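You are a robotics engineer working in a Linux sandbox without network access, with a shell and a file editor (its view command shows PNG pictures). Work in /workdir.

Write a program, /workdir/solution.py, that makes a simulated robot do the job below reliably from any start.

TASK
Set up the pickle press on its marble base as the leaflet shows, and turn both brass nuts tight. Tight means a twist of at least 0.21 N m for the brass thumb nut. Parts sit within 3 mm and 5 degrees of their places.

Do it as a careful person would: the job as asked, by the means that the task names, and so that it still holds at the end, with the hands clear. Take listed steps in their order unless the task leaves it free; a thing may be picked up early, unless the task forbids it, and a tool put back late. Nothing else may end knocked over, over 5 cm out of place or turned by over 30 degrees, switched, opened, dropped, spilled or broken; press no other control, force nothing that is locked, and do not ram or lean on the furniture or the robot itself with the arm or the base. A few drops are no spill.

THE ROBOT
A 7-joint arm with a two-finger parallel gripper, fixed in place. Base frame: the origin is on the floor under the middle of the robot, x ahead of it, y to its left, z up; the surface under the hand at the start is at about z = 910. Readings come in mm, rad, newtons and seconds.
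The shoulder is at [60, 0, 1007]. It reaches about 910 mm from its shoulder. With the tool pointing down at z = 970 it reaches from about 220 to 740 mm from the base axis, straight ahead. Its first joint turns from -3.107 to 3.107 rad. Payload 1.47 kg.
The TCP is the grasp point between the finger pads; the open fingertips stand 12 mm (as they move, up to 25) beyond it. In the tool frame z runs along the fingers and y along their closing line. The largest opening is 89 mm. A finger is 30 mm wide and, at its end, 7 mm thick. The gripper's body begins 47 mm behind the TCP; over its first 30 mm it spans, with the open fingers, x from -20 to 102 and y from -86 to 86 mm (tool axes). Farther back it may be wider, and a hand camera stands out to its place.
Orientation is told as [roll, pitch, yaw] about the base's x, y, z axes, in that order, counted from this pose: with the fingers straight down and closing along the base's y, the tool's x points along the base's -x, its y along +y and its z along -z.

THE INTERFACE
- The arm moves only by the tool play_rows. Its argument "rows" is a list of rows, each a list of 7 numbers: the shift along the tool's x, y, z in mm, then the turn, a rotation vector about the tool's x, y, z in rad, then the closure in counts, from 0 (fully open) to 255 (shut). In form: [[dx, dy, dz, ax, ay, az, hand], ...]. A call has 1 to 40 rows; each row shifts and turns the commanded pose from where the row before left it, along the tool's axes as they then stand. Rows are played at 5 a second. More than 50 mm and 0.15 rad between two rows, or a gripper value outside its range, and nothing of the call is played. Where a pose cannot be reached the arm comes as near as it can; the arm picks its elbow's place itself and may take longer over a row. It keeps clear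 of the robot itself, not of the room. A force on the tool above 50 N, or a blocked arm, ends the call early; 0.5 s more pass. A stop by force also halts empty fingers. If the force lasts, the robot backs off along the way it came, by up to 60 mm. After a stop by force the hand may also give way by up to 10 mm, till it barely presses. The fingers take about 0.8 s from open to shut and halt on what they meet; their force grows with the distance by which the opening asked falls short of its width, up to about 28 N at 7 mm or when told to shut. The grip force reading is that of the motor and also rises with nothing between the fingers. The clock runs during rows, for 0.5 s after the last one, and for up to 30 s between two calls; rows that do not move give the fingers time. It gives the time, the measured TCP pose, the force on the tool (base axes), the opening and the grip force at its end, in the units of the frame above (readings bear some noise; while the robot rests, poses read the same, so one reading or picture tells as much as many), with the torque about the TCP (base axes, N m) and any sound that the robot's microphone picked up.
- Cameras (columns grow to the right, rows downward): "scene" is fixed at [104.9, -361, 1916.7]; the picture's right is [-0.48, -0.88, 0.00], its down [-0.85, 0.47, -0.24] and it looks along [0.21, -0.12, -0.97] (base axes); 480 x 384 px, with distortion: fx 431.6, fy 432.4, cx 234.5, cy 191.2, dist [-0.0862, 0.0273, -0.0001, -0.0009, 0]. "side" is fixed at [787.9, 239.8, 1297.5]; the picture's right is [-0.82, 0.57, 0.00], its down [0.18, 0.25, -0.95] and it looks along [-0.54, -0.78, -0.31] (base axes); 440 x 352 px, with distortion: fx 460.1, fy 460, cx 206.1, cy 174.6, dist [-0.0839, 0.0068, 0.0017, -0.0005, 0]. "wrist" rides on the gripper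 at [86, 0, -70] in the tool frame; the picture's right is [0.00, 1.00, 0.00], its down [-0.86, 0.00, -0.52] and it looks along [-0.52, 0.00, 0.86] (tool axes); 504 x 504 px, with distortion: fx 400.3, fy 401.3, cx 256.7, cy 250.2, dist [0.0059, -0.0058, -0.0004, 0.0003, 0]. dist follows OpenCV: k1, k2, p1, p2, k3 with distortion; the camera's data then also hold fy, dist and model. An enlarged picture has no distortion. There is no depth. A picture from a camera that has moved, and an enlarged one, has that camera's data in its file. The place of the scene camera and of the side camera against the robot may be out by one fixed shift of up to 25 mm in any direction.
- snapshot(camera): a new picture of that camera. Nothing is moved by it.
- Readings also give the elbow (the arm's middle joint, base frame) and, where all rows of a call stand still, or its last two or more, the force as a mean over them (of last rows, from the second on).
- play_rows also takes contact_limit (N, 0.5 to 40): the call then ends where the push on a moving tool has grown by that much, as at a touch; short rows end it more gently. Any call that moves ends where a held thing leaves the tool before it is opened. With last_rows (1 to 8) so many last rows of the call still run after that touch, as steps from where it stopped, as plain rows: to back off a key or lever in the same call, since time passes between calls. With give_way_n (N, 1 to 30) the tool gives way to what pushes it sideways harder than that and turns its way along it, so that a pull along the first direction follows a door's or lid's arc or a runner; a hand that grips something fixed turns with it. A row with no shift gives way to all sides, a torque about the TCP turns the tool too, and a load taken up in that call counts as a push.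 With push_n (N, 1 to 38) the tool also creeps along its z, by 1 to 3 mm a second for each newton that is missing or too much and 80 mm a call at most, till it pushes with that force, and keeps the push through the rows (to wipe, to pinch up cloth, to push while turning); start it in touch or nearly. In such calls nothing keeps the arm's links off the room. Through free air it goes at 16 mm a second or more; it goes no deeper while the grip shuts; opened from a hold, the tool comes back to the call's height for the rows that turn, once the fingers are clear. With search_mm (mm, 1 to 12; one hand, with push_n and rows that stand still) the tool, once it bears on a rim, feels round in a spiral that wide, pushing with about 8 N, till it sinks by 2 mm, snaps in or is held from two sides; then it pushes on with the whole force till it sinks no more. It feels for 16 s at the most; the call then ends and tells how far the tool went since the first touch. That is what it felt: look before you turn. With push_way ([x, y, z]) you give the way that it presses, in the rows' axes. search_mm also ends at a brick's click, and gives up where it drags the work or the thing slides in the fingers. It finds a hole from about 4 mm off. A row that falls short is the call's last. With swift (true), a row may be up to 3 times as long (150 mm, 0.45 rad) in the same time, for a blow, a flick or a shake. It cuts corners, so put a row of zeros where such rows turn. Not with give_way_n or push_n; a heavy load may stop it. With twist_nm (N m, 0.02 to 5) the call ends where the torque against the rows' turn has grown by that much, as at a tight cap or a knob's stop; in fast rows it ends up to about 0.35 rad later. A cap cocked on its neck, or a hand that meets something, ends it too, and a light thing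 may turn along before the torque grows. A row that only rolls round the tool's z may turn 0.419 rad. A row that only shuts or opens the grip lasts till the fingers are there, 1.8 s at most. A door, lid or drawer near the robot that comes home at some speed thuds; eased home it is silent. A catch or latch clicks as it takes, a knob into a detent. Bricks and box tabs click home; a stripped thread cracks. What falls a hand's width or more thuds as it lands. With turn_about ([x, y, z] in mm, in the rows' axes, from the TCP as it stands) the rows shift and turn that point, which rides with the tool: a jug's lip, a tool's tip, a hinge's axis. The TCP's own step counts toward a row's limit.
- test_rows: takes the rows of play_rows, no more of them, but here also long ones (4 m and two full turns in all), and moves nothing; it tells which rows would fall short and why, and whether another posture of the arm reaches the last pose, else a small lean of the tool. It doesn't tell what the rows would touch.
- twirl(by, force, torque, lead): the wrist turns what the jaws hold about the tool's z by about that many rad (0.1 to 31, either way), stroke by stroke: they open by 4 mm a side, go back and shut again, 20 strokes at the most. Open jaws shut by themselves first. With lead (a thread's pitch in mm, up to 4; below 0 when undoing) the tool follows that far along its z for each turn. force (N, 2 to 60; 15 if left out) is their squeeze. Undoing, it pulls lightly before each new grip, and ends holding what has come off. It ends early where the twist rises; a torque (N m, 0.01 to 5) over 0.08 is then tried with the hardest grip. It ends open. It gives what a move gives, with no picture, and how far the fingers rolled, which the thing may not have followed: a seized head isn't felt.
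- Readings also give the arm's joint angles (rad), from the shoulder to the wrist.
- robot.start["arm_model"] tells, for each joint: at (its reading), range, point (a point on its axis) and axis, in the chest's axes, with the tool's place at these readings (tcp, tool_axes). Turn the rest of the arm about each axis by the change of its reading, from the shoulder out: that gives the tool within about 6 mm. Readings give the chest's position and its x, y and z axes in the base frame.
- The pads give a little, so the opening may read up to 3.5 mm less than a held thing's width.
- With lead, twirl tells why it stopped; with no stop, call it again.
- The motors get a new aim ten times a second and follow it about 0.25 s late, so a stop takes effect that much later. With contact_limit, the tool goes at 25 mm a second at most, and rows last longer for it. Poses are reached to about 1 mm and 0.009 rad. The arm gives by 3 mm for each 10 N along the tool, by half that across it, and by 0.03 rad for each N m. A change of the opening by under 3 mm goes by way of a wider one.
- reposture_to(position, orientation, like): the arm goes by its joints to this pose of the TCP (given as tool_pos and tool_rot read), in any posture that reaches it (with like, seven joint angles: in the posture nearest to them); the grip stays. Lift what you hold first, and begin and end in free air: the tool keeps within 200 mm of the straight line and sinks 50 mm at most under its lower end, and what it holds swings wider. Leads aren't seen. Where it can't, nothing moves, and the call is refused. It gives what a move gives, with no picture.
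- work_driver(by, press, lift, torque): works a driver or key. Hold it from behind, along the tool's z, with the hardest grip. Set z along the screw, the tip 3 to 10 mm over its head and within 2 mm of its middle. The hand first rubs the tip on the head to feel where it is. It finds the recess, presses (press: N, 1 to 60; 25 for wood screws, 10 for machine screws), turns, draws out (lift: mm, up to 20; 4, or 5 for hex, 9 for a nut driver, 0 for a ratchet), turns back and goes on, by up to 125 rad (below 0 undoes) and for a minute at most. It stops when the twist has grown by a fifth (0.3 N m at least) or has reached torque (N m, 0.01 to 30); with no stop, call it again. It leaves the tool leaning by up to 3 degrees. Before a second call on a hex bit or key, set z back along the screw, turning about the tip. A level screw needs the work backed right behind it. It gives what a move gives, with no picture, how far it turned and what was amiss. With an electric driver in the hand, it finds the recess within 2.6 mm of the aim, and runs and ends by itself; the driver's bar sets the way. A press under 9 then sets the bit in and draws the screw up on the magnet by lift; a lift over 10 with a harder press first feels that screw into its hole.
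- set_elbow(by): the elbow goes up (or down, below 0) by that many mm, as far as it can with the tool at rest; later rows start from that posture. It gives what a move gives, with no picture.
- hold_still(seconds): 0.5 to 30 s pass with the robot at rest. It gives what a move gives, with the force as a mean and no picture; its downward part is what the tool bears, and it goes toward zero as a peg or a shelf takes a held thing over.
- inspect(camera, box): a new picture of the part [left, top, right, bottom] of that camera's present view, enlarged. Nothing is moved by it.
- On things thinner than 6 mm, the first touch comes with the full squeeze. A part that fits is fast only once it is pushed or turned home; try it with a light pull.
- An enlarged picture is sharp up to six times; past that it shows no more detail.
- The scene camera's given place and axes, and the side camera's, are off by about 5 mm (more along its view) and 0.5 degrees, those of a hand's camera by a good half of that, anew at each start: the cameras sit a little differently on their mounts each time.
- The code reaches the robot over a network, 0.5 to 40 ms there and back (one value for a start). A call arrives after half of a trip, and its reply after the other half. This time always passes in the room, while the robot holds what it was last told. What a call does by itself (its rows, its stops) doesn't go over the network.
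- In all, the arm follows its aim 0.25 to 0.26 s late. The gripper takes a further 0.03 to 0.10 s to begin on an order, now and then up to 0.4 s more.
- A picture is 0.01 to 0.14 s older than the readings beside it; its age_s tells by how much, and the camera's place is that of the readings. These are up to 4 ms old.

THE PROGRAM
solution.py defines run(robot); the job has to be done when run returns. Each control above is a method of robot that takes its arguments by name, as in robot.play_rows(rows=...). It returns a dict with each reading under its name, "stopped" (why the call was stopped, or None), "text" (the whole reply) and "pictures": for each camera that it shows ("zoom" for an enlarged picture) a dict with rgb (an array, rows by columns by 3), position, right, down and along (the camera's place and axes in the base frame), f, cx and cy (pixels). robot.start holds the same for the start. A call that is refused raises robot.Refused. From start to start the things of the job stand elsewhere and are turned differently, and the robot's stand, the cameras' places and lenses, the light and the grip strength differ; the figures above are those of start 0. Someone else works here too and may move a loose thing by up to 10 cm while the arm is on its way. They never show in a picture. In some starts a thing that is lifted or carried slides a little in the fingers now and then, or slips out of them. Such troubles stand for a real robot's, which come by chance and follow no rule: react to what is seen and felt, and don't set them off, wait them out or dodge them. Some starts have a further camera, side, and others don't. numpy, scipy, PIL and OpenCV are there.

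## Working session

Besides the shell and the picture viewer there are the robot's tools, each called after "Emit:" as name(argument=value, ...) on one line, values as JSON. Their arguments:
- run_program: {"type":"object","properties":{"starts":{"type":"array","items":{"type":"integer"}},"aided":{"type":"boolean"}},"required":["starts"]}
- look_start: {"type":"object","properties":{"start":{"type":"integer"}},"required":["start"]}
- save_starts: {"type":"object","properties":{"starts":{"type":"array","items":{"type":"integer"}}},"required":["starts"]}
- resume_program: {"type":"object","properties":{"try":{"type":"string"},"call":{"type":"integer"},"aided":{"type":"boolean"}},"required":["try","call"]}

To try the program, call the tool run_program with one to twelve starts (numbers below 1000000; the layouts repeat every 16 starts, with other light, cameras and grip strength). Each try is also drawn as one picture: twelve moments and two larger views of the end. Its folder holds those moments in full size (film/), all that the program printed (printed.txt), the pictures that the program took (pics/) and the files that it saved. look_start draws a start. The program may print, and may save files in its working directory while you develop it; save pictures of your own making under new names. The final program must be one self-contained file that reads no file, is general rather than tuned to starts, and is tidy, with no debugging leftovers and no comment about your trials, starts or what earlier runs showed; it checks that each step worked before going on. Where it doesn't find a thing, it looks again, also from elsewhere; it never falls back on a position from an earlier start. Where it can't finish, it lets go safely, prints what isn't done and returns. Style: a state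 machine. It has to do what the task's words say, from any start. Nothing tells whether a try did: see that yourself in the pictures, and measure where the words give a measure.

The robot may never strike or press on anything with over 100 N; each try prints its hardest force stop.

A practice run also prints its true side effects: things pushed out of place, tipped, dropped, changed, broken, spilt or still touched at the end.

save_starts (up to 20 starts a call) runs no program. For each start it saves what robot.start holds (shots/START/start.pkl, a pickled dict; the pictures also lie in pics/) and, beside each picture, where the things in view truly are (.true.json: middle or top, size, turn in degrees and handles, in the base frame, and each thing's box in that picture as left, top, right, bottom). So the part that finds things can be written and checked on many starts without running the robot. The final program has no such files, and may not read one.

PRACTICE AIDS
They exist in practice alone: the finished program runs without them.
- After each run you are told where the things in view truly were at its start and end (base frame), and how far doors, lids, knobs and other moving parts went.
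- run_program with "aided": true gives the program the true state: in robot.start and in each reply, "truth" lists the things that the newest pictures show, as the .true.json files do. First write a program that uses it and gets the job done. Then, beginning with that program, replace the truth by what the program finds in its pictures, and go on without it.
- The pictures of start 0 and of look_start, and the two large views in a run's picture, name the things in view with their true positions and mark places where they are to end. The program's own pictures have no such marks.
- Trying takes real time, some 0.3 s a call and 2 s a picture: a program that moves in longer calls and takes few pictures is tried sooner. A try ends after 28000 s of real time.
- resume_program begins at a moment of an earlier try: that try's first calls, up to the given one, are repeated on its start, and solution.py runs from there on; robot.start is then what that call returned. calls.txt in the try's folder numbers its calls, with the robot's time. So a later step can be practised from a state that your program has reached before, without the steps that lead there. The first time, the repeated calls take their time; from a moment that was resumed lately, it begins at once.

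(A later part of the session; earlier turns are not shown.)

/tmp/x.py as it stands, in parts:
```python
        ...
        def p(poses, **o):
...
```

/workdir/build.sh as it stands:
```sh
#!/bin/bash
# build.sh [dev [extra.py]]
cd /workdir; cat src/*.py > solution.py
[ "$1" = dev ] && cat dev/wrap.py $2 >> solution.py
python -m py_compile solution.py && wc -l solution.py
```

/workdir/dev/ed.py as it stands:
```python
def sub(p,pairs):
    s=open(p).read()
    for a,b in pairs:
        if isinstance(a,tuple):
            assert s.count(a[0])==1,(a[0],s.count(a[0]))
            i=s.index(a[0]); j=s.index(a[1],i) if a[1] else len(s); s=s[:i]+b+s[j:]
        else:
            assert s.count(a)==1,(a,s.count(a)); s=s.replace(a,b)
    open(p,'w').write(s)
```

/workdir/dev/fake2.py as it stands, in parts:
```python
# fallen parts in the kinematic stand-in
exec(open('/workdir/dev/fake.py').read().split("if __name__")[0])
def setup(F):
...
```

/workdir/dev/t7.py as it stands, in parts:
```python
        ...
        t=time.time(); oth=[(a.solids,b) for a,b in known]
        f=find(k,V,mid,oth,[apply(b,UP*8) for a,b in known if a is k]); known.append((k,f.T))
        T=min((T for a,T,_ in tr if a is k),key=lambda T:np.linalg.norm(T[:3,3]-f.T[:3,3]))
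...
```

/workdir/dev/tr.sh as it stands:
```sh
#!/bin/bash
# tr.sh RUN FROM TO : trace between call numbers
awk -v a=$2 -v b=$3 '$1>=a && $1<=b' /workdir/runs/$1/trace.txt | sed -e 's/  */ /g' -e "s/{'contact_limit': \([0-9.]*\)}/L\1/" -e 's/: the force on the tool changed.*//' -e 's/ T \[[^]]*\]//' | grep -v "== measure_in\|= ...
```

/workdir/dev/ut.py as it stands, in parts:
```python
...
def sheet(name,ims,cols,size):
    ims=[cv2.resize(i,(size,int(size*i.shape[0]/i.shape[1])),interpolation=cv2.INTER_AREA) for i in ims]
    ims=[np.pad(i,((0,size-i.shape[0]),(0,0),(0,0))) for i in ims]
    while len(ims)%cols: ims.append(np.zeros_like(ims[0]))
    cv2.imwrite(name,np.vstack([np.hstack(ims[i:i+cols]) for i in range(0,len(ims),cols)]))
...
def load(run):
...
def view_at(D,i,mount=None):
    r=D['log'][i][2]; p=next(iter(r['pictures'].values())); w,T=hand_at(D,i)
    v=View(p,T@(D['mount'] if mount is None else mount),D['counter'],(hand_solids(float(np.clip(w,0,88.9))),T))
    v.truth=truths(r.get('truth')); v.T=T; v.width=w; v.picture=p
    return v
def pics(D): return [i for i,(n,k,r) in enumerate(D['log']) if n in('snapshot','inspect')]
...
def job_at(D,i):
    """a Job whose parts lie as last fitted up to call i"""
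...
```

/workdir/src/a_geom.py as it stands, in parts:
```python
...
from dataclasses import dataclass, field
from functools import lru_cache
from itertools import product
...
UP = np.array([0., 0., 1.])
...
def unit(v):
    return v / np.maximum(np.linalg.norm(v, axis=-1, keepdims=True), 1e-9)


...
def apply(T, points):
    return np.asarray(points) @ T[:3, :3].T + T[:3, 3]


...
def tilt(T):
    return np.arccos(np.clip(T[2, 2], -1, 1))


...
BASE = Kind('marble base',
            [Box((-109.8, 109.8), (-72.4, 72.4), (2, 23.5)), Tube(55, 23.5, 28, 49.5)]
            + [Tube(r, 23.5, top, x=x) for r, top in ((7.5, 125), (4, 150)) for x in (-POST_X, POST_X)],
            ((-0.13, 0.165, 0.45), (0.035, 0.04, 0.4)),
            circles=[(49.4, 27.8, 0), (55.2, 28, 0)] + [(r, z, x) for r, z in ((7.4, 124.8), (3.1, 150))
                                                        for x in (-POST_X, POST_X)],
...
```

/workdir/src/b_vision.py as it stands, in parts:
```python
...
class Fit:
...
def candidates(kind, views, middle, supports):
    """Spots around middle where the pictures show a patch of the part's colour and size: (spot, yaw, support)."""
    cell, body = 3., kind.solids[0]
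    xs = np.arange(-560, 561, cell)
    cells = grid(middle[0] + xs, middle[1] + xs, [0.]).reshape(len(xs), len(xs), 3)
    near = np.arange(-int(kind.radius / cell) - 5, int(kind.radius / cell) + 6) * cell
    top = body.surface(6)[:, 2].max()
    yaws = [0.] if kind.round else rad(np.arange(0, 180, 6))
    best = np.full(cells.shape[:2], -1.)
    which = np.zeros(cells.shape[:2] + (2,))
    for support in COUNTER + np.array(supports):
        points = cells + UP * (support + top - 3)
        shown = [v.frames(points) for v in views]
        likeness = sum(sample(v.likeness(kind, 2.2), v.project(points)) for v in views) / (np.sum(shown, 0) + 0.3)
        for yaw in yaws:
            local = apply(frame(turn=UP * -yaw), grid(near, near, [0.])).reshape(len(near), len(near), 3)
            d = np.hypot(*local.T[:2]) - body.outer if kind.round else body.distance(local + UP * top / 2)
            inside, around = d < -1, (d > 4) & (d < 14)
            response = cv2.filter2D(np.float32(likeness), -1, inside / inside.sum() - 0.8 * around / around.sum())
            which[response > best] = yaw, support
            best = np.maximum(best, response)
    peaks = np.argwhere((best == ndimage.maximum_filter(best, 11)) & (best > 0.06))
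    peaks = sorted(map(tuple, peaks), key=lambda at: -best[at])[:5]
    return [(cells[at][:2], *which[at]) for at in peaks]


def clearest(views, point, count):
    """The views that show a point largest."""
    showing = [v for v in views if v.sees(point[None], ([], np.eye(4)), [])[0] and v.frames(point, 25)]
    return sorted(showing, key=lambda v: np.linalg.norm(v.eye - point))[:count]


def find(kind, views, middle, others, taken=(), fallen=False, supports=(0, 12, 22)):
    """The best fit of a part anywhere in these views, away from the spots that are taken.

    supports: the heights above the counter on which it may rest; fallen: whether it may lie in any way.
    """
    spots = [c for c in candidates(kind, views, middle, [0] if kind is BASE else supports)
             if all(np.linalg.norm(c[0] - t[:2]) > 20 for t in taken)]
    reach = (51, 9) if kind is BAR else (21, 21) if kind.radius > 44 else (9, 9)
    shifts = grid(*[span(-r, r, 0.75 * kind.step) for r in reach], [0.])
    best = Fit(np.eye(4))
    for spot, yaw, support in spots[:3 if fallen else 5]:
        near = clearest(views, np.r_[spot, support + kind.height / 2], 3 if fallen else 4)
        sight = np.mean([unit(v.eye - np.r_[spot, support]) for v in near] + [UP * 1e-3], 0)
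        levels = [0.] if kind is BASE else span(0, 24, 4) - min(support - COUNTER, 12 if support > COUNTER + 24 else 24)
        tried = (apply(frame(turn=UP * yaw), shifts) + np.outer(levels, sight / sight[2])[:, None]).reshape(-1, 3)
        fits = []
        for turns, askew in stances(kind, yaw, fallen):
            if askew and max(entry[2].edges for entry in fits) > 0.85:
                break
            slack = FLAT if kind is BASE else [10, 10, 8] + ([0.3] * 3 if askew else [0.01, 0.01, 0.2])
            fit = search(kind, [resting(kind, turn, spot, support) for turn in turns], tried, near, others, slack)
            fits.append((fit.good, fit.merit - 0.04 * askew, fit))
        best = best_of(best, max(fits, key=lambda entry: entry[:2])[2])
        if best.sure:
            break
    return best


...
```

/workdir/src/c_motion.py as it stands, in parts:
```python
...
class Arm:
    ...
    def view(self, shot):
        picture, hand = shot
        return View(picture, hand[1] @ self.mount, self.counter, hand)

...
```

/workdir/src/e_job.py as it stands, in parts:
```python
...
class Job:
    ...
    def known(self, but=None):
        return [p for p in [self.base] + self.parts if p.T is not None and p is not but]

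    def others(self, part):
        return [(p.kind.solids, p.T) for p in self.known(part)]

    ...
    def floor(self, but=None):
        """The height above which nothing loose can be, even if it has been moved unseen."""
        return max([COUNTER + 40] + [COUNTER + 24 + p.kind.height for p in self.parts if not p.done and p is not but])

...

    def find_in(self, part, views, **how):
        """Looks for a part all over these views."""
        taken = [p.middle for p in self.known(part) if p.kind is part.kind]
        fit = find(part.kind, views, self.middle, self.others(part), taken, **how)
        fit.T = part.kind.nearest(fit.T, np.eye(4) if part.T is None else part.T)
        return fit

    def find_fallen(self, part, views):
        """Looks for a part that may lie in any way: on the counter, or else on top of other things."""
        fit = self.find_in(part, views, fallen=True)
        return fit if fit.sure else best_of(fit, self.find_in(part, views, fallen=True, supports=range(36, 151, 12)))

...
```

```bash
cd /workdir && grep "DROP\| find \|TROUBLE\|== put_aside\|== drag\|sound\|== check_placed" runs/025_start40/trace.txt | sed -e 's/  */ /g' -e 's/ T \[[^]]*\]//' | cut -c1-160; grep -A1 DROP runs/025_start40/trace.txt | grep play_ | cut -c1-70
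```

```text
 10 185.2 ~~ DROP pressing block row 9 of 17
 11 188.3 !! TROUBLE it slipped out of the fingers
 21 201.0 find e0.91 c0.57 pressing block [ 251.8 -483.1 930.7] yaw 134.9 tilt 89.7 ERR [-0.2 -0.1 -0.3] (yaw 45 tilt 90)
 30 216.7 find e0.53 c0.66 pressing block [ 284.9 -407.1 937.4] yaw 120.4 tilt 59.2 ERR [ 6.9 -11.1 6.4] (yaw 179 tilt 90)
 30 216.7 !! TROUBLE it is no longer where it was
 39 238.1 find e0.93 c0.70 pressing block [ 277.7 -396. 931.2] yaw 85.8 tilt 90.1 ERR [-0.3 0. 0.2] (yaw 179 tilt 90)
 55 266.1 == put_aside pressing block
 75 306.5 == put_aside pressing block
 91 333.0 ~~ DROP pressing block row 7 of 12
 92 335.8 !! TROUBLE it slipped out of the fingers
102 348.2 find e0.88 c0.69 pressing block [ 212.7 -463.4 931.1] yaw 164.2 tilt 90.2 ERR [-0.3 -0.4 0.1] (yaw -98 tilt 90)
118 381.6 == put_aside pressing block
138 422.6 == put_aside pressing block
165 466.0 == check_placed pressing block
177 481.8 ~~ DROP cross bar row 10 of 18
178 485.2 !! TROUBLE it slipped out of the fingers
188 497.7 find e0.95 c0.78 cross bar [ 273.3 -523.5 970.3] yaw 167.0 tilt 39.1 ERR [ 0.3 -0.5 -0.7] (yaw -13 tilt 140)
200 548.4 == put_aside cross bar
217 571.7 ~~ DROP cross bar row 6 of 13
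218 574.0 !! TROUBLE it slipped out of the fingers
228 586.4 find e0.90 c0.58 cross bar [ 252.6 -445.2 918.7] yaw 33.9 tilt 0.2 ERR [-0.4 -0.2 -0.3] (yaw 34 tilt 0)
249 623.7 == check_placed cross bar
261 641.8 ~~ DROP thumb nut row 9 of 17
262 644.8 !! TROUBLE it slipped out of the fingers
272 657.5 find e0.00 c0.00 thumb nut [0. 0. 8.] yaw 0.0 tilt 0.0 ERR [254. -82. 0.] (yaw 102 tilt 180)
272 657.5 find e0.73 c0.79 thumb nut [ 192. -579.1 951. ] yaw -149.9 tilt 139.3 ERR [15. -2.1 21. ] (yaw 158 tilt 0)
300 718.8 find e0.69 c0.34 thumb nut [ 439.7 -662.2 922.5] yaw -60.8 tilt 47.2 ERR [262.7 -85.2 -7.5] (yaw 158 tilt 0)
300 718.8 find e0.00 c0.00 thumb nut [0. 0. 8.] yaw 0.0 tilt 0.0 ERR [254. -82. 0.] (yaw 102 tilt 180)
305 754.1 find e0.00 c0.00 thumb nut [0. 0. 8.] yaw 0.0 tilt 0.0 ERR [254. -82. 0.] (yaw 102 tilt 180)
305 754.1 !! TROUBLE it is no longer where it was
314 767.6 find e0.00 c0.00 thumb nut [0. 0. 8.] yaw 0.0 tilt 0.0 ERR [254. -82. 0.] (yaw 102 tilt 180)
314 767.6 find e0.00 c0.00 thumb nut [0. 0. 8.] yaw 0.0 tilt 0.0 ERR [254. -82. 0.] (yaw 102 tilt 180)
342 800.5 find e0.67 c0.34 thumb nut [ 438.8 -661. 923.9] yaw -60.9 tilt 47.2 ERR [261.8 -84. -6.1] (yaw 158 tilt 0)
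342 800.5 find e0.00 c0.00 thumb nut [0. 0. 8.] yaw 0.0 tilt 0.0 ERR [254. -82. 0.] (yaw 102 tilt 180)
342 800.5 == drag thumb nut
342 800.5 !! TROUBLE the hand finds no way to take it
351 841.0 find e0.51 c0.16 thumb nut [ 416.3 -686.3 935.7] yaw -180.0 tilt 180.0 ERR [ 239.3 -109.3 5.7] (yaw 158 tilt 0)
351 841.0 find e0.51 c0.16 thumb nut [ 415.9 -686. 936.2] yaw 180.0 tilt 180.0 ERR [ 238.9 -109. 6.2] (yaw 158 tilt 0)
379 900.0 find e0.66 c0.31 thumb nut [ 433.8 -648.5 937. ] yaw -60.9 tilt 47.8 ERR [256.8 -71.5 7. ] (yaw 158 tilt 0)
379 900.0 find e0.00 c0.00 thumb nut [0. 0. 8.] yaw 0.0 tilt 0.0 ERR [254. -82. 0.] (yaw 102 tilt 180)
379 900.0 == drag thumb nut
379 900.0 !! TROUBLE the hand finds no way to take it
387 938.4 find e0.59 c0.41 thumb nut [ 417.6 -721.8 908.4] yaw -60.8 tilt 48.8 ERR [ 240.6 -144.8 -21.6] (yaw 158 tilt 0)
387 938.4 find e0.56 c0.41 thumb nut [ 415.9 -670.5 952.4] yaw -60.5 tilt 47.3 ERR [238.9 -93.5 22.4] (yaw 158 tilt 0)
415 997.0 find e0.68 c0.30 thumb nut [ 430.3 -643.8 943.6] yaw -28.4 tilt 51.1 ERR [253.3 -66.8 13.6] (yaw 158 tilt 0)
415 997.0 find e0.00 c0.00 thumb nut [0. 0. 8.] yaw 0.0 tilt 0.0 ERR [254. -82. 0.] (yaw 102 tilt 180)
415 997.0 == drag thumb nut
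415 997.0 !! TROUBLE the hand finds no way to take it
424 1037.1 find e0.52 c0.17 thumb nut [ 418.6 -688.7 933.3] yaw 180.0 tilt 179.9 ERR [ 241.6 -111.7 3.3] (yaw 158 tilt 0)
424 1037.1 find e0.57 c0.39 thumb nut [ 458.5 -626.4 954.1] yaw -60.2 tilt 43.7 ERR [281.5 -49.4 24.1] (yaw 158 tilt 0)
452 1097.9 find e0.67 c0.33 thumb nut [ 434.8 -647.9 937.5] yaw -60.7 tilt 46.9 ERR [257.8 -70.9 7.5] (yaw 158 tilt 0)
452 1097.9 find e0.00 c0.00 thumb nut [0. 0. 8.] yaw 0.0 tilt 0.0 ERR [254. -82. 0.] (yaw 102 tilt 180)
452 1097.9 == drag thumb nut
452 1097.9 !! TROUBLE the hand finds no way to take it
460 1136.1 find e0.58 c0.46 thumb nut [ 473.4 -672.3 903.2] yaw -62.6 tilt 128.3 ERR [296.4 -95.3 -26.8] (yaw 158 tilt 0)
460 1136.1 find e0.51 c0.38 thumb nut [ 281.4 -510. 1037.4] yaw 122.6 tilt 89.9 ERR [104.4 67. 107.4] (yaw 158 tilt 0)
488 1194.9 find e0.58 c0.42 thumb nut [ 411.8 -673.5 952.1] yaw -29.9 tilt 48.5 ERR [234.8 -96.5 22.1] (yaw 158 tilt 0)
488 1194.9 find e0.00 c0.00 thumb nut [0. 0. 8.] yaw 0.0 tilt 0.0 ERR [254. -82. 0.] (yaw 102 tilt 180)
488 1194.9 !! TROUBLE it is nowhere to be seen
497 1235.7 find e0.00 c0.00 thumb nut [0. 0. 8.] yaw 0.0 tilt 0.0 ERR [254. -82. 0.] (yaw 102 tilt 180)
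497 1235.7 find e0.00 c0.00 thumb nut [0. 0. 8.] yaw 0.0 tilt 0.0 ERR [254. -82. 0.] (yaw 102 tilt 180)
525 1270.1 find e0.61 c0.40 thumb nut [ 427.9 -710.4 916.3] yaw -60.7 tilt 46.1 ERR [ 250.9 -133.4 -13.7] (yaw 158 tilt 0)
525 1270.1 find e0.00 c0.00 thumb nut [0. 0. 8.] yaw 0.0 tilt 0.0 ERR [254. -82. 0.] (yaw 102 tilt 180)
525 1270.1 == drag thumb nut
525 1270.1 !! TROUBLE the hand finds no way to take it
 11 188.3     play_ 11  [279.6, -494.5, 1048.8] [ 0  0 90] F [0.0, -0.
 92 335.8     play_ 9  [348.1, -476.9, 1060.1] [ 0  0 -1] F [-0.4, 0.2
178 485.2     play_ 12  [292.9, -551.0, 1107.7] [ 0 -8  7] F [1.2, 0.1
218 574.0     play_ 8  [305.1, -490.4, 1073.1] [ 0  0 37] F [0.5, 0.1,
262 644.8     play_ 11  [349.6, -507.8, 1103.6] [  1   0 150] F [0.3, 
```

```bash
cd /workdir && python3 - <<'E'
exec(open('/workdir/dev/ut.py').read())
D=load('025_start40')
for i in pics(D):
    if i<50: print(i,[(t['centre'],t['yaw'],t['tilt']) for t in D['log'][i][2]['truth'] if 'block' in t['name']])
E
dev/tr.sh 025_start40 21 31 150
```

```text
4 [([225.0, -634.0, 942.0], 38.0, 0)]
8 [([225.0, -634.0, 942.0], 38.0, 0)]
18 [([252.0, -483.0, 931.0], 45.0, 90)]
21 [([252.0, -483.0, 931.0], 45.0, 90)]
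24 [([252.0, -483.0, 931.0], 45.0, 90)]
25 [([252.0, -483.0, 931.0], 45.0, 90)]
29 [([278.0, -396.0, 931.0], 179.0, 90)]
30 [([278.0, -396.0, 931.0], 179.0, 90)]
36 [([278.0, -396.0, 931.0], 179.0, 90)]
39 [([278.0, -396.0, 931.0], 179.0, 90)]
42 [([278.0, -396.0, 931.0], 179.0, 90)]
43 [([278.0, -396.0, 931.0], 179.0, 90)]
47 [([278.0, -396.0, 931.0], 179.0, 90)]
 21 201.0 find e0.91 c0.57 pressing block [ 251.8 -483.1 930.7] yaw 134.9 tilt 89.7 ERR [-0.2 -0.1 -0.3] (yaw 45 tilt 90)
 22 210.3 play_ 4 [299.7, -532.1, 1118.3] [ 0 0 135] F [-0.3, -0.6, -0.7] w 88.8 
 23 211.0 repos [300.7, -532.6, 1117.2] [ 0 0 135] F [0.4, -0.7, 0.5] w 88.8 
 25 211.0 follow e0.90 c0.52 pressing block [ 251.3 -483.1 930.8] yaw 44.8 tilt 89.7 ERR [-0.7 -0.1 -0.2] (yaw 45 tilt 90)
 25 211.0 refine e0.90 c0.52 pressing block [ 251.4 -483.2 931.2] yaw 44.8 tilt 89.6 ERR [-0.6 -0.2 0.2] (yaw 45 tilt 90)
 25 211.0 refine e0.89 c0.75 pressing block [ 251.7 -483.4 931. ] yaw 44.8 tilt 90.2 ERR [-0.3 -0.4 -0. ] (yaw 45 tilt 90)
 25 211.0 == approach pressing block
 26 213.6 play_ 2 [300.7, -532.5, 1117.5] [ 0 0 135] F [-0.12, -0.01, -0.06] w 58.1 
 27 216.0 play_ 9 [248.4, -481.9, 999.1] [ 0 12 135] F [1.1, 0.4, -1.1] w 58.1 
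 28 216.7 repos [249.9, -481.5, 1000.3] [ 0 12 135] F [0.0, -0.4, 0.3] w 58.1 
 29 216.7 follow e0.29 c0.03 pressing block [ 255. -489.5 934. ] yaw 44.0 tilt 89.7 ERR [-23. -93.5 3. ] (yaw 179 tilt 90)
 30 216.7 find e0.53 c0.66 pressing block [ 284.9 -407.1 937.4] yaw 120.4 tilt 59.2 ERR [ 6.9 -11.1 6.4] (yaw 179 tilt 90)
 30 216.7 !! TROUBLE it is no longer where it was
 30 216.7 == recover pressing block
 31 228.6 play_ 2 [249.7, -481.5, 1000.2] [ 0 12 135] F [-0.29, 0.04, 0.05] w 58.1 
```

```bash
cd /workdir && cat > /tmp/e5.py <<'E'
exec(open('/workdir/dev/ed.py').read())
sub('/workdir/src/b_vision.py',[
(("def find(kind, views","    reach = (51"),'''def find(kind, views, middle, others, possible, fallen=False, supports=(0, 12, 22)):
    """The best fit of a part anywhere in these views.

    possible: tells whether its middle can be at a point; fallen: whether it may lie in any way;
    supports: the heights above the counter on which it may rest.
    """
    spots = [(spot, yaw, support) for spot, yaw, support in candidates(kind, views, middle, [0] if kind is BASE else supports)
             if possible(np.r_[spot, support + kind.height / 2])]
'''),
("            fits.append((fit.good, fit.merit - 0.04 * askew, fit))\n",
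 "            fit = fit if possible(apply(fit.T, UP * kind.height / 2)) else Fit(fit.T)\n            fits.append((fit.good, fit.merit - 0.04 * askew, fit))\n"),
("key=lambda at: -best[at])[:5]","key=lambda at: -best[at])[:8]"),
])
sub('/workdir/src/e_job.py',[
("""        taken = [p.middle for p in self.known(part) if p.kind is part.kind]
        fit = find(part.kind, views, self.middle, self.others(part), taken, **how)
""","""        def possible(point):
            \"\"\"Neither a picture on the leaflet nor the other nut is the part.\"\"\"
            eyes = np.array([view.eye for view in clearest(views, point, 3)] or [point + UP])
            for twin in (p.middle - point for p in self.known(part) if p.kind is part.kind):
                sights = unit(point - eyes)
                if np.mean((np.linalg.norm(np.cross(sights, twin), axis=1) < 18) & (sights @ twin > -25)) >= 0.5:
                    return False
            return all(normal @ point - offset > 4 for normal, offset in self.planes)

        fit = find(part.kind, views, self.middle, self.others(part), possible, **how)
"""),
])
E
python3 /tmp/e5.py; grep -n "taken" dev/*.py | cut -c1-170; cat > /tmp/d11.py <<'E'
exec(open('/workdir/dev/ut.py').read())
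D=load('025_start40'); job=job_at(D,262); p=job.part; p.T=None; P=[i for i in pics(D) if 262<i<=300]
for ids in (P[:2],P):
    t=time.time(); f=job.find_fallen(p,[view_at(D,i) for i in ids]); print(f.edges,f.colour,apply(f.T,UP*8),np.degrees(tilt(f.T)),time.time()-t)
E
python3 /tmp/d11.py
```

```text
dev/fake.py:120:    def find(kind,views,middle,others,taken=(),*a,**k):
dev/fake.py:123:            if th[0] is kind and all(np.linalg.norm(c[:2]-t[:2])>20 for t in taken) and any(v.frames(c,10) for v in views): return fit(th)
dev/oracle.py:20:    def find_(kind,views,middle,others,taken=()):
dev/oracle.py:22:            if all(np.linalg.norm(t['centre'][:2]-q[:2])>20 for q in taken): return made(kind,t)
dev/t14.py:8:        taken=[r+[dx,dy,0] for r in real for dx in range(-120,121,20) for dy in range(-120,121,20) if np.hypot(dx,dy)<k.radius+20]
dev/t14.py:9:        f=find(k,V,mid,[],taken); out.setdefault((k.name,'find'),[]).append((round(f.edges,2),round(f.colour,2)))
0.3185442700986727 0.3506405231627551 [ 324.23 -571.88 1062.6 ] 179.99036263029856 23.74709177017212
0.6526142838382447 0.4447679826224055 [ 665.79 -317.9  1078.84] 24.346889445176455 50.40904664993286
```

```bash
cd /workdir && cat > /tmp/e6.py <<'E'
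exec(open('/workdir/dev/ed.py').read())
sub('/workdir/src/e_job.py',[
(("    def find_in(self, part, views, **how):","        fit.T = part.kind.nearest"),'''    def possible(self, part, views, point):
        """Whether the part's middle can be at a point: not in the air, nor in a wall or the leaflet, nor where its twin is seen."""
        eyes = np.array([view.eye for view in clearest(views, point, 3)] or [point + UP])
        for twin in (p.middle - point for p in self.known(part) if p.kind is part.kind):
            sights = unit(point - eyes)
            if np.mean((np.linalg.norm(np.cross(sights, twin), axis=1) < 18) & (sights @ twin > -25)) >= 0.5:
                return False
        borne = part is self.base or point[2] < self.floor(part) + part.kind.radius or np.linalg.norm((point - self.middle)[:2]) < 130
        return borne and all(normal @ point - offset > 4 for normal, offset in self.planes)

    def find_in(self, part, views, **how):
        """Looks for a part all over these views."""
        fit = find(part.kind, views, self.middle, self.others(part), partial(self.possible, part, views), **how)
'''),
])
sub('/workdir/src/a_geom.py',[("import lru_cache","import lru_cache, partial")])
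sub('/workdir/dev/fake.py',[("others,taken=(),*a","others,possible,*a"),("all(np.linalg.norm(c[:2]-t[:2])>20 for t in taken)","possible(c)")])
sub('/workdir/dev/t7.py',[("[apply(b,UP*8) for a,b in known if a is k]","lambda q:all(np.linalg.norm((q-b[:3,3])[:2])>20 for a,b in known if a is k)")])
E
python3 /tmp/e6.py; python3 /tmp/d11.py; python3 dev/mk.py 021_start40 147 '_SALT=2; _N=4; _WHICH="nut".split(); _WHEN=(0.15,0.6); _QUICK=1' dev/drop.py
```

```text
0.3185442700986727 0.3506405231627551 [ 324.23 -571.88 1062.6 ] 179.99036263029856 26.9486985206604
0.0 0.0 [0. 0. 8.] 0.0 8.412585258483887
1811 solution.py
[('drip dish', np.True_), ('cucumber basket', np.True_), ('pressing plate', np.True_), ('pressing block', np.True_), ('cross bar', np.True_), ('thumb nut', np.False_), ('thumb nut', np.False_)]
```

Emit:
resume_program(try="021_start40", call=147, aided=true)

```text
start 40: the program ran to its end; ended at 691 s after 254 calls; force stops 0; side effects: pp nut1 is still touched; picture: runs/026_start40/film.png
truly, at the start (base frame, mm): press base middle [389.0, -502.0, 985.0], turned -135.0 degrees; drip dish middle [594.0, -370.0, 934.0], turned -135.0 degrees; cucumber basket middle [502.0, -250.0, 955.0], turned 26.0 degrees; wooden pressing plate middle [312.0, -672.0, 940.0], turned -135.0 degrees; green pressing block middle [225.0, -634.0, 942.0], turned 38.0 degrees; cross bar middle [196.0, -695.0, 939.0], turned -45.0 degrees; brass thumb nut middle [248.0, -573.0, 930.0], turned 146.0 degrees; brass thumb nut middle [177.0, -577.0, 930.0], turned 158.0 degrees; blender plug middle [-53.0, -562.0, 1060.0], turned 135.0 degrees
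truly, at the end (base frame, mm): press base middle [389.0, -502.0, 985.0], turned -135.0 degrees; drip dish middle [389.0, -503.0, 946.0], turned -135.0 degrees; cucumber basket middle [389.0, -503.0, 972.0], turned 26.0 degrees; wooden pressing plate middle [390.0, -502.0, 1001.0], turned -120.0 degrees; green pressing block middle [390.0, -502.0, 1014.0], turned 38.0 degrees; cross bar middle [390.0, -502.0, 1044.0], turned 45.0 degrees; brass thumb nut middle [143.0, -46.0, 754.0], turned 121.0 degrees; brass thumb nut middle [177.0, -577.0, 930.0], turned 158.0 degrees; dish board middle [537.0, -353.0, 916.0], turned -135.0 degrees; pickle press leaflet middle [544.0, -615.0, 1055.0], turned -135.0 degrees
truly, parts that move: bowl cupboard drawer slides from 0 (shut) to 475 (open) mm: 0 at the start, 0 to 0 on the way, 0 at the end; cancel button slides from 0 (shut) to 2 (open) mm: -0 at the start, -0 to -0 on the way, -0 at the end; browning dial turns from 0 (shut) to 250 (open) degrees: 0 at the start, 0 to 0 on the way, 0 at the end; blender speed dial turns from 0 (shut) to 120 (open) degrees: 0 at the start, 0 to 0 on the way, 0 at the end
thumb nut: it slipped out of the fingers
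thumb nut: it slipped out of the fingers
thumb nut: it slipped out of the fingers
thumb nut: it slipped out of the fingers
thumb nut: it is no longer where it was
thumb nut: it is nowhere to be seen
Not done: thumb nut, thumb nut
```

```bash
cd /workdir && grep "DROP\| find \|TROUBLE\|== put_aside\|== drag\|sound\|== check_placed" runs/026_start40/trace.txt | sed -e 's/  */ /g' -e 's/ T \[[^]]*\]//' | cut -c1-160; grep -A1 DROP runs/026_start40/trace.txt | grep play_ | cut -c1-70; grep -n -i "thud\|sound" runs/026_start40/*.txt | head
```

```text
 10 255.6 ~~ DROP thumb nut row 7 of 18
 11 258.4 !! TROUBLE it slipped out of the fingers
 21 270.8 find e0.88 c0.77 thumb nut [ 259.5 -573.5 931.7] yaw 179.9 tilt 179.9 ERR [ 0.5 -0.5 1.7] (yaw 135 tilt 180)
 33 297.7 == put_aside thumb nut
 53 332.2 == put_aside thumb nut
 73 368.4 == put_aside thumb nut
 89 391.2 ~~ DROP thumb nut row 5 of 14
 90 393.4 !! TROUBLE it slipped out of the fingers
100 405.7 find e0.92 c0.68 thumb nut [ 307.1 -430.3 917.7] yaw -1.7 tilt 0.1 ERR [ 0.1 -0.3 -0.3] (yaw -95 tilt 0)
110 428.4 ~~ DROP thumb nut row 6 of 13
111 430.7 !! TROUBLE it slipped out of the fingers
121 443.1 find e0.89 c0.75 thumb nut [ 252.2 -313.5 917.2] yaw -180.0 tilt 180.0 ERR [-0.8 1.5 -0.8] (yaw 168 tilt 180)
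135 469.4 == put_aside thumb nut
155 501.7 == put_aside thumb nut
171 525.2 ~~ DROP thumb nut row 7 of 14
172 527.8 !! TROUBLE it slipped out of the fingers
182 540.3 find e0.00 c0.00 thumb nut [0. 0. 8.] yaw 0.0 tilt 0.0 ERR [-143. 46. -746.] (yaw 121 tilt 90)
182 540.3 find e0.00 c0.00 thumb nut [0. 0. 8.] yaw 0.0 tilt 0.0 ERR [-143. 46. -746.] (yaw 121 tilt 90)
210 572.4 find e0.65 c0.30 thumb nut [ 198.4 -175.5 938.3] yaw 114.0 tilt 90.0 ERR [ 55.4 -129.5 184.3] (yaw 121 tilt 90)
210 572.4 find e0.00 c0.00 thumb nut [0. 0. 8.] yaw 0.0 tilt 0.0 ERR [-143. 46. -746.] (yaw 121 tilt 90)
215 591.6 find e0.00 c0.00 thumb nut [0. 0. 8.] yaw 0.0 tilt 0.0 ERR [-143. 46. -746.] (yaw 121 tilt 90)
215 591.6 !! TROUBLE it is no longer where it was
224 603.8 find e0.50 c0.21 thumb nut [215.4 -73.7 950.4] yaw -45.3 tilt 90.0 ERR [ 72.4 -27.7 196.4] (yaw 121 tilt 90)
224 603.8 find e0.00 c0.00 thumb nut [0. 0. 8.] yaw 0.0 tilt 0.0 ERR [-143. 46. -746.] (yaw 121 tilt 90)
252 656.6 find e0.50 c0.21 thumb nut [215.4 -73.7 950.4] yaw -45.3 tilt 90.0 ERR [ 72.4 -27.7 196.4] (yaw 121 tilt 90)
252 656.6 find e0.00 c0.00 thumb nut [0. 0. 8.] yaw 0.0 tilt 0.0 ERR [-143. 46. -746.] (yaw 121 tilt 90)
252 656.6 !! TROUBLE it is nowhere to be seen
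 11 258.4     play_ 9  [310.4, -532.1, 1100.5] [  0   0 150] F [0.1, -
 90 393.4     play_ 7  [336.4, -430.6, 1048.5] [ 0  0 31] F [-0.3, -0.
111 430.7     play_ 8  [379.6, -436.3, 1083.9] [  0   0 -30] F [0.1, -
172 527.8     play_ 9  [374.1, -403.9, 1068.9] [ 0  0 29] F [0.7, -0.4
```

```bash
cd /workdir && (echo '_SALT=0; _N=1; _WHICH="dish basket plate block bar".split(); _WHEN=(0.2,0.6)'; cat dev/drop.py) > /tmp/x.py; ./build.sh dev /tmp/x.py
```

```text
1796 solution.py
```

Emit:
run_program(starts=[46,47,48,50], aided=true)

```text
start 46: the program ran to its end; ended at 801 s after 306 calls; force stops 0; side effects: none; picture: runs/027_start46/film.png
truly, at the start (base frame, mm): press base middle [340.0, -449.0, 985.0], turned -43.0 degrees; drip dish middle [611.0, -352.0, 934.0], turned -135.0 degrees; cucumber basket middle [467.0, -284.0, 955.0], turned -129.0 degrees; wooden pressing plate middle [304.0, -661.0, 940.0], turned -138.0 degrees; green pressing block middle [243.0, -601.0, 942.0], turned -138.0 degrees; cross bar middle [186.0, -677.0, 939.0], turned -48.0 degrees; brass thumb nut middle [225.0, -532.0, 930.0], turned -138.0 degrees; brass thumb nut middle [179.0, -574.0, 930.0], turned -138.0 degrees; blender plug middle [-53.0, -562.0, 1060.0], turned 135.0 degrees
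truly, at the end (base frame, mm): press base middle [340.0, -449.0, 985.0], turned -43.0 degrees; drip dish middle [437.0, -341.0, 964.0], turned -162.0 degrees; cucumber basket middle [470.0, -270.0, 955.0], turned -131.0 degrees; wooden pressing plate middle [304.0, -661.0, 940.0], turned -138.0 degrees; green pressing block middle [243.0, -601.0, 942.0], turned -138.0 degrees; cross bar middle [186.0, -677.0, 939.0], turned -48.0 degrees; brass thumb nut middle [225.0, -532.0, 930.0], turned -138.0 degrees; brass thumb nut middle [179.0, -574.0, 930.0], turned -138.0 degrees; dish board middle [554.0, -335.0, 916.0], turned -135.0 degrees; pickle press leaflet middle [544.0, -615.0, 1055.0], turned -135.0 degrees
truly, parts that move: bowl cupboard drawer slides from 0 (shut) to 475 (open) mm: 0 at the start, 0 to 0 on the way, 0 at the end; cancel button slides from 0 (shut) to 2 (open) mm: -0 at the start, -0 to -0 on the way, -0 at the end; browning dial turns from 0 (shut) to 250 (open) degrees: 0 at the start, 0 to 0 on the way, 0 at the end; toaster lever slides from 0 (shut) to 48 (open) mm: -0 at the start, -0 to -0 on the way, -0 at the end
drip dish: it slipped out of the fingers
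drip dish: it is nowhere to be seen
drip dish: the hand finds no way to take it
drip dish: it is nowhere to be seen
drip dish: the hand finds no way to take it
drip dish: it is nowhere to be seen
drip dish: the hand finds no way to take it
drip dish: it is nowhere to be seen
Not done: drip dish, cucumber basket, pressing plate, pressing block, cross bar, thumb nut, thumb nut

start 47: the program ran to its end; ended at 834 s after 310 calls; force stops 0; side effects: none; picture: runs/027_start47/film.png
truly, at the start (base frame, mm): press base middle [530.0, -30.0, 985.0], turned -90.0 degrees; drip dish middle [572.0, 231.0, 934.0], turned -84.0 degrees; cucumber basket middle [443.0, 185.0, 955.0], turned 85.0 degrees; wooden pressing plate middle [596.0, -205.0, 940.0], turned -90.0 degrees; green pressing block middle [511.0, -210.0, 942.0], turned -90.0 degrees; cross bar middle [530.0, -303.0, 939.0], turned 0.0 degrees; brass thumb nut middle [448.0, -178.0, 930.0], turned -90.0 degrees; brass thumb nut middle [435.0, -236.0, 930.0], turned 86.0 degrees; blender plug middle [260.0, -385.0, 1060.0], turned 180.0 degrees; bar board middle [530.0, -240.0, 920.0], turned -90.0 degrees; pickle press leaflet middle [719.0, 0.0, 1055.0], turned -90.0 degrees
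truly, at the end (base frame, mm): press base middle [530.0, -30.0, 985.0], turned -90.0 degrees; drip dish middle [530.0, -30.0, 946.0], turned -69.0 degrees; cucumber basket middle [530.0, -30.0, 972.0], turned 76.0 degrees; wooden pressing plate middle [529.0, -29.0, 1001.0], turned -91.0 degrees; green pressing block middle [529.0, -30.0, 1014.0], turned -94.0 degrees; cross bar middle [530.0, -31.0, 1044.0], turned 90.0 degrees; brass thumb nut middle [530.0, 56.0, 1061.0], turned 175.0 degrees; brass thumb nut middle [530.0, -116.0, 1061.0], turned -6.0 degrees; pickle press leaflet middle [719.0, 0.0, 1055.0], turned -90.0 degrees; bar board middle [530.0, -240.0, 920.0], turned -90.0 degrees; wine glass middle [798.0, -268.0, 1032.0], turned -90.0 degrees; blender cord middle [548.0, -383.0, 925.0]; blender plug middle [260.0, -385.0, 1060.0], turned 180.0 degrees; nearly spent towel roll middle [838.0, -22.0, 932.0], turned -82.0 degrees; dish board middle [523.0, 198.0, 916.0], turned -84.0 degrees; bowl cupboard drawer middle [409.0, -125.0, 786.0], slid to 0.0 (shut 0.0, open 475.0)
truly, parts that move: cancel button slides from 0 (shut) to 2 (open) mm: -0 at the start, -0 to -0 on the way, -0 at the end; bowl cupboard drawer slides from 0 (shut) to 475 (open) mm: 0 at the start, 0 to 0 on the way, 0 at the end; browning dial turns from 0 (shut) to 250 (open) degrees: 0 at the start, 0 to 0 on the way, 0 at the end; toaster lever slides from 0 (shut) to 48 (open) mm: -0 at the start, -0 to -0 on the way, -0 at the end
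drip dish: it slipped out of the fingers
cucumber basket: it slipped out of the fingers
pressing plate: it slipped out of the fingers
pressing block: it slipped out of the fingers
cross bar: it slipped out of the fingers
The press is set up and both nuts are tight.

start 48: the program ran to its end; ended at 611 s after 269 calls; force stops 0; side effects: none; picture: runs/027_start48/film.png
truly, at the start (base frame, mm): press base middle [389.0, -502.0, 985.0], turned -135.0 degrees; drip dish middle [584.0, -340.0, 934.0], turned -143.0 degrees; cucumber basket middle [469.0, -283.0, 955.0], turned -143.0 degrees; wooden pressing plate middle [278.0, -688.0, 940.0], turned -138.0 degrees; green pressing block middle [217.0, -628.0, 942.0], turned -138.0 degrees; cross bar middle [161.0, -704.0, 939.0], turned -48.0 degrees; brass thumb nut middle [199.0, -560.0, 930.0], turned -138.0 degrees; brass thumb nut middle [153.0, -601.0, 930.0], turned -138.0 degrees; blender plug middle [-53.0, -562.0, 1060.0], turned 135.0 degrees; bar board middle [208.0, -663.0, 920.0], turned -138.0 degrees; blender cord middle [153.0, -765.0, 925.0]; bowl cupboard drawer middle [237.0, -484.0, 786.0], slid to 0.0 (shut 0.0, open 475.0)
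truly, at the end (base frame, mm): press base middle [389.0, -502.0, 985.0], turned -135.0 degrees; drip dish middle [389.0, -503.0, 946.0], turned -143.0 degrees; cucumber basket middle [389.0, -503.0, 972.0], turned -142.0 degrees; wooden pressing plate middle [389.0, -502.0, 1001.0], turned -132.0 degrees; green pressing block middle [230.0, -513.0, 931.0], turned -110.0 degrees; cross bar middle [161.0, -704.0, 939.0], turned -48.0 degrees; brass thumb nut middle [199.0, -560.0, 930.0], turned -138.0 degrees; brass thumb nut middle [153.0, -601.0, 930.0], turned -138.0 degrees; bar board middle [208.0, -663.0, 920.0], turned -138.0 degrees; pickle press leaflet middle [553.0, -597.0, 1055.0], turned -135.0 degrees; blender plug middle [-53.0, -562.0, 1060.0], turned 135.0 degrees; blender cord middle [153.0, -765.0, 925.0]; dish board middle [531.0, -316.0, 916.0], turned -143.0 degrees; bowl cupboard drawer middle [237.0, -484.0, 786.0], slid to 0.0 (shut 0.0, open 475.0)
truly, parts that move: bowl cupboard drawer slides from 0 (shut) to 475 (open) mm: 0 at the start, 0 to 0 on the way, 0 at the end; cancel button slides from 0 (shut) to 2 (open) mm: -0 at the start, -0 to -0 on the way, -0 at the end; browning dial turns from 0 (shut) to 250 (open) degrees: 0 at the start, 0 to 0 on the way, 0 at the end; toaster lever slides from 0 (shut) to 48 (open) mm: -0 at the start, -0 to -0 on the way, -0 at the end
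drip dish: it slipped out of the fingers
cucumber basket: it slipped out of the fingers
pressing plate: it slipped out of the fingers
pressing block: it slipped out of the fingers
pressing block: the hand finds no way to take it
pressing block: the hand finds no way to take it
pressing block: the hand finds no way to take it
pressing block: the hand finds no way to take it
pressing block: the hand finds no way to take it
pressing block: the hand finds no way to take it
pressing block: the hand finds no way to take it
Not done: pressing block, cross bar, thumb nut, thumb nut

start 50: the program ran to its end; ended at 804 s after 309 calls; force stops 0; side effects: none; picture: runs/027_start50/film.png
truly, at the start (base frame, mm): press base middle [354.0, -423.0, 985.0], turned 139.0 degrees; drip dish middle [594.0, -370.0, 934.0], turned -135.0 degrees; cucumber basket middle [454.0, -300.0, 955.0], turned 105.0 degrees; wooden pressing plate middle [298.0, -673.0, 940.0], turned -134.0 degrees; green pressing block middle [233.0, -618.0, 942.0], turned -134.0 degrees; cross bar middle [183.0, -699.0, 939.0], turned -44.0 degrees; brass thumb nut middle [287.0, -518.0, 918.0], turned -57.0 degrees; brass thumb nut middle [164.0, -615.0, 930.0], turned -128.0 degrees; blender plug middle [-53.0, -562.0, 1060.0], turned 135.0 degrees; bar board middle [226.0, -653.0, 920.0], turned -134.0 degrees
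truly, at the end (base frame, mm): press base middle [354.0, -423.0, 985.0], turned 139.0 degrees; drip dish middle [354.0, -424.0, 946.0], turned -127.0 degrees; cucumber basket middle [355.0, -424.0, 972.0], turned 119.0 degrees; wooden pressing plate middle [355.0, -424.0, 1001.0], turned -52.0 degrees; green pressing block middle [354.0, -424.0, 1014.0], turned -125.0 degrees; cross bar middle [354.0, -423.0, 1044.0], turned -42.0 degrees; brass thumb nut middle [419.0, -480.0, 1061.0], turned -146.0 degrees; brass thumb nut middle [290.0, -366.0, 1061.0], turned 144.0 degrees; dish board middle [537.0, -353.0, 916.0], turned -135.0 degrees; pickle press leaflet middle [544.0, -615.0, 1055.0], turned -135.0 degrees; bar board middle [226.0, -653.0, 920.0], turned -134.0 degrees; blender plug middle [-53.0, -562.0, 1060.0], turned 135.0 degrees; bowl cupboard drawer middle [237.0, -484.0, 786.0], slid to 0.0 (shut 0.0, open 475.0)
truly, parts that move: bowl cupboard drawer slides from 0 (shut) to 475 (open) mm: 0 at the start, 0 to 0 on the way, 0 at the end; cancel button slides from 0 (shut) to 2 (open) mm: -0 at the start, -0 to -0 on the way, -0 at the end; browning dial turns from 0 (shut) to 250 (open) degrees: 0 at the start, 0 to 0 on the way, 0 at the end; toaster lever slides from 0 (shut) to 48 (open) mm: -0 at the start, -0 to -0 on the way, -0 at the end
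drip dish: it slipped out of the fingers
cucumber basket: it slipped out of the fingers
pressing plate: it slipped out of the fingers
pressing block: it slipped out of the fingers
cross bar: it slipped out of the fingers
The press is set up and both nuts are tight.
```

```bash
cd /workdir; for r in 027_start46 027_start47 027_start48 027_start50; do echo $r; grep "DROP\| find .*ERR\|== put_aside\|== drag" runs/$r/trace.txt | sed -n '/DROP/,$p' | sed -e 's/  */ /g' -e 's/ T \[[^]]*\]//' | cut -c1-140 | head -14; done; python3 - <<'E'
exec(open('/workdir/dev/ut.py').read())
for r in ('027_start46','027_start48'):
    D=load(r); print([i for i in pics(D) if i<90 and r[-1]=='6' or 175<i<200 and r[-1]=='8'])
E
```

```text
027_start46
 43 85.0 ~~ DROP drip dish row 10 of 18
 54 101.1 find e0.45 c0.77 drip dish [ 431.2 -339.4 959.9] yaw -120.0 tilt 40.0 ERR [-5.8 1.6 -4.1] (yaw -162 tilt 54)
 54 101.1 find e0.47 c0.46 drip dish [ 460. -346.7 1020.1] yaw -150.0 tilt 39.9 ERR [23. -5.7 56.1] (yaw -162 tilt 54)
 82 163.0 find e0.55 c0.95 drip dish [ 434.7 -344.9 967.1] yaw -120.0 tilt 60.9 ERR [-2.3 -3.9 3.1] (yaw -162 tilt 54)
 82 163.0 find e0.45 c0.71 drip dish [ 435.4 -348.3 979.5] yaw -120.0 tilt 40.2 ERR [-1.6 -7.3 15.5] (yaw -162 tilt 54)
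 91 203.6 find e0.62 c0.76 drip dish [ 438.3 -339. 966.5] yaw -120.0 tilt 62.0 ERR [1.3 2. 2.5] (yaw -162 tilt 54)
 91 203.6 find e0.56 c0.79 drip dish [ 437.3 -336. 965.2] yaw 179.9 tilt 28.5 ERR [0.3 5. 1.2] (yaw -162 tilt 54)
119 263.6 find e0.58 c0.82 drip dish [ 439.8 -337.5 961.1] yaw -120.0 tilt 41.8 ERR [ 2.8 3.5 -2.9] (yaw -162 tilt 54)
119 263.6 find e0.53 c0.84 drip dish [ 436.1 -338.4 966.4] yaw -120.0 tilt 26.2 ERR [-0.9 2.6 2.4] (yaw -162 tilt 54)
119 263.6 == drag drip dish
128 304.6 find e0.39 c0.62 drip dish [ 427.8 -354.5 955.3] yaw -120.0 tilt 40.1 ERR [ -9.2 -13.5 -8.7] (yaw -162 tilt 54)
128 304.6 find e0.37 c0.33 drip dish [ 411.9 -355. 1003.4] yaw -165.0 tilt 90.1 ERR [-25.1 -14. 39.4] (yaw -162 tilt 54)
156 364.2 find e0.46 c0.70 drip dish [ 436.1 -343.4 960.8] yaw -120.0 tilt 39.8 ERR [-0.9 -2.4 -3.2] (yaw -162 tilt 54)
156 364.2 find e0.44 c0.58 drip dish [ 429.1 -346.4 978.9] yaw -120.0 tilt 40.8 ERR [-7.9 -5.4 14.9] (yaw -162 tilt 54)
027_start47
 41 78.6 ~~ DROP drip dish row 7 of 21
 52 95.8 find e0.88 c0.87 drip dish [539. 135.5 936.7] yaw 0.1 tilt 2.0 ERR [-0. -0.5 -0.3] (yaw -68 tilt 3)
 85 165.7 ~~ DROP cucumber basket row 3 of 16
 96 180.3 find e0.85 c0.85 cucumber basket [460.6 171. 954.5] yaw -2.5 tilt 0.2 ERR [-0.4 -0. -0.5] (yaw 76 tilt 0)
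129 259.8 ~~ DROP pressing plate row 5 of 15
140 274.3 find e0.88 c0.85 pressing plate [ 598. -164. 948.] yaw -148.8 tilt 11.0 ERR [ 0. -0. 0.] (yaw -91 tilt 11)
173 335.5 ~~ DROP pressing block row 4 of 14
184 349.8 find e0.93 c0.86 pressing block [ 498.5 -177.2 942.6] yaw -3.6 tilt 0.3 ERR [ 0.5 -0.2 0.6] (yaw -93 tilt 0)
217 404.0 ~~ DROP cross bar row 10 of 18
228 419.8 find e0.96 c0.79 cross bar [ 531.2 -171.4 939.7] yaw 56.1 tilt 5.9 ERR [ 0.2 0.6 -0.3] (yaw 56 tilt 5)
027_start48
 42 82.1 ~~ DROP drip dish row 5 of 21
 53 97.7 find e0.88 c0.88 drip dish [ 526.7 -382.2 933.2] yaw 0.0 tilt 0.3 ERR [-0.3 -0.2 -0.8] (yaw -142 tilt 0)
 86 173.0 ~~ DROP cucumber basket row 3 of 15
 97 187.7 find e0.84 c0.87 cucumber basket [ 459.9 -277.5 954.2] yaw -1.5 tilt 0.3 ERR [-0.1 0.5 -0.8] (yaw -143 tilt 0)
130 269.9 ~~ DROP pressing plate row 8 of 17
141 286.4 find e0.85 c0.89 pressing plate [ 369.2 -607.3 951.9] yaw 0.0 tilt 0.3 ERR [ 0.2 -0.3 -0.1] (yaw -132 tilt 0)
174 345.9 ~~ DROP pressing block row 7 of 16
185 361.1 find e0.86 c0.70 pressing block [ 230.8 -513.3 930.5] yaw 166.1 tilt 90.3 ERR [ 0.8 -0.3 -0.5] (yaw -110 tilt 90)
189 371.0 == drag pressing block
198 382.5 find e0.85 c0.54 pressing block [ 230.5 -512.8 929.9] yaw 165.7 tilt 89.6 ERR [ 0.5 0.2 -1.1] (yaw -110 tilt 90)
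202 406.6 == drag pressing block
211 417.7 find e0.84 c0.53 pressing block [ 230.6 -513. 930.3] yaw 165.7 tilt 89.7 ERR [ 0.6 -0. -0.7] (yaw -110 tilt 90)
215 440.9 == drag pressing block
224 451.8 find e0.82 c0.54 pressing block [ 230.5 -513.3 930.8] yaw 165.4 tilt 89.6 ERR [ 0.5 -0.3 -0.2] (yaw -110 tilt 90)
027_start50
 42 82.8 ~~ DROP drip dish row 5 of 18
 53 98.1 find e0.93 c0.89 drip dish [ 572.7 -329.3 933.6] yaw 0.0 tilt 0.1 ERR [-0.3 -0.3 -0.4] (yaw -130 tilt 0)
 76 147.7 find e0.36 c0.56 marble base [ 345.9 -409.9 985. ] yaw 129.1 tilt 0.0 ERR [-8.1 13.1 0. ] (yaw 139 tilt 0)
 86 168.5 ~~ DROP cucumber basket row 4 of 12
 97 184.0 find e0.85 c0.77 cucumber basket [ 420.5 -324.3 954.5] yaw 0.5 tilt 0.1 ERR [ 0.5 -0.3 -0.5] (yaw 115 tilt 0)
130 240.9 ~~ DROP pressing plate row 8 of 15
141 256.7 find e0.89 c0.85 pressing plate [ 341.9 -570.3 927.9] yaw -0.8 tilt 0.1 ERR [-0.1 -0.3 -1.1] (yaw -55 tilt 0)
174 311.2 ~~ DROP pressing block row 5 of 14
185 326.2 find e0.94 c0.78 pressing block [ 271.8 -551.6 936. ] yaw -124.3 tilt 23.8 ERR [-0.2 0.4 -1. ] (yaw -131 tilt 25)
218 388.6 ~~ DROP cross bar row 4 of 18
229 403.6 find e0.96 c0.78 cross bar [ 206.2 -659. 943.1] yaw 133.3 tilt 8.9 ERR [ 0.2 -0. -0.9] (yaw -47 tilt 9)
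[4, 8, 11, 14, 17, 20, 23, 26, 29, 32, 36, 41, 51, 54, 58, 61, 64, 67, 70, 73, 76, 79, 82, 88]
[182, 185, 188, 189, 195, 198]
```

```bash
cd /workdir && python3 - <<'E'
exec(open('/workdir/dev/ut.py').read())
ims=[]
for r,ids in (('027_start46',(51,54)),('027_start48',(182,185))):
    D=load(r); ims+=[view_at(D,i).rgb[:,:,::-1] for i in ids]
sheet('/workdir/o.png',ims,2,480)
E
dev/tr.sh 027_start50 74 78
```

```text
 74 147.7 play_ 8 [302.1, -457.2, 1030.6] [ 0 0 124] F [-0.1, -1.2, -0.5] w 15.9 
 74 147.7 == check_placed drip dish
 75 147.7 follow e0.88 c0.83 drip dish [ 353.9 -423.8 945.8] yaw 3.5 tilt 0.2 ERR [-0.1 0.2 -0.2] (yaw -127 tilt 0)
 76 147.7 refine e0.41 c0.42 marble base [ 354.3 -423.5 984.8] yaw -41.4 tilt 0.0 ERR [ 0.3 -0.5 -0.2] (yaw 139 tilt 0)
 76 147.7 follow e0.56 c0.44 marble base [ 352.4 -421.5 984.8] yaw -40.9 tilt 0.0 ERR [-1.6 1.5 -0.2] (yaw 139 tilt 0)
 76 147.7 find e0.36 c0.56 marble base [ 345.9 -409.9 985. ] yaw 129.1 tilt 0.0 ERR [-8.1 13.1 0. ] (yaw 139 tilt 0)
 76 147.7 == approach cucumber basket
 77 154.9 play_ 2 [302.2, -457.2, 1030.5] [ 0 0 124] F [0.03, 0.07, -0.27] w 15.9 
 78 157.1 play_ 8 [417.4, -321.2, 1039.3] [ 0 0 120] F [0.8, -0.5, -0.5] w 15.9 
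```

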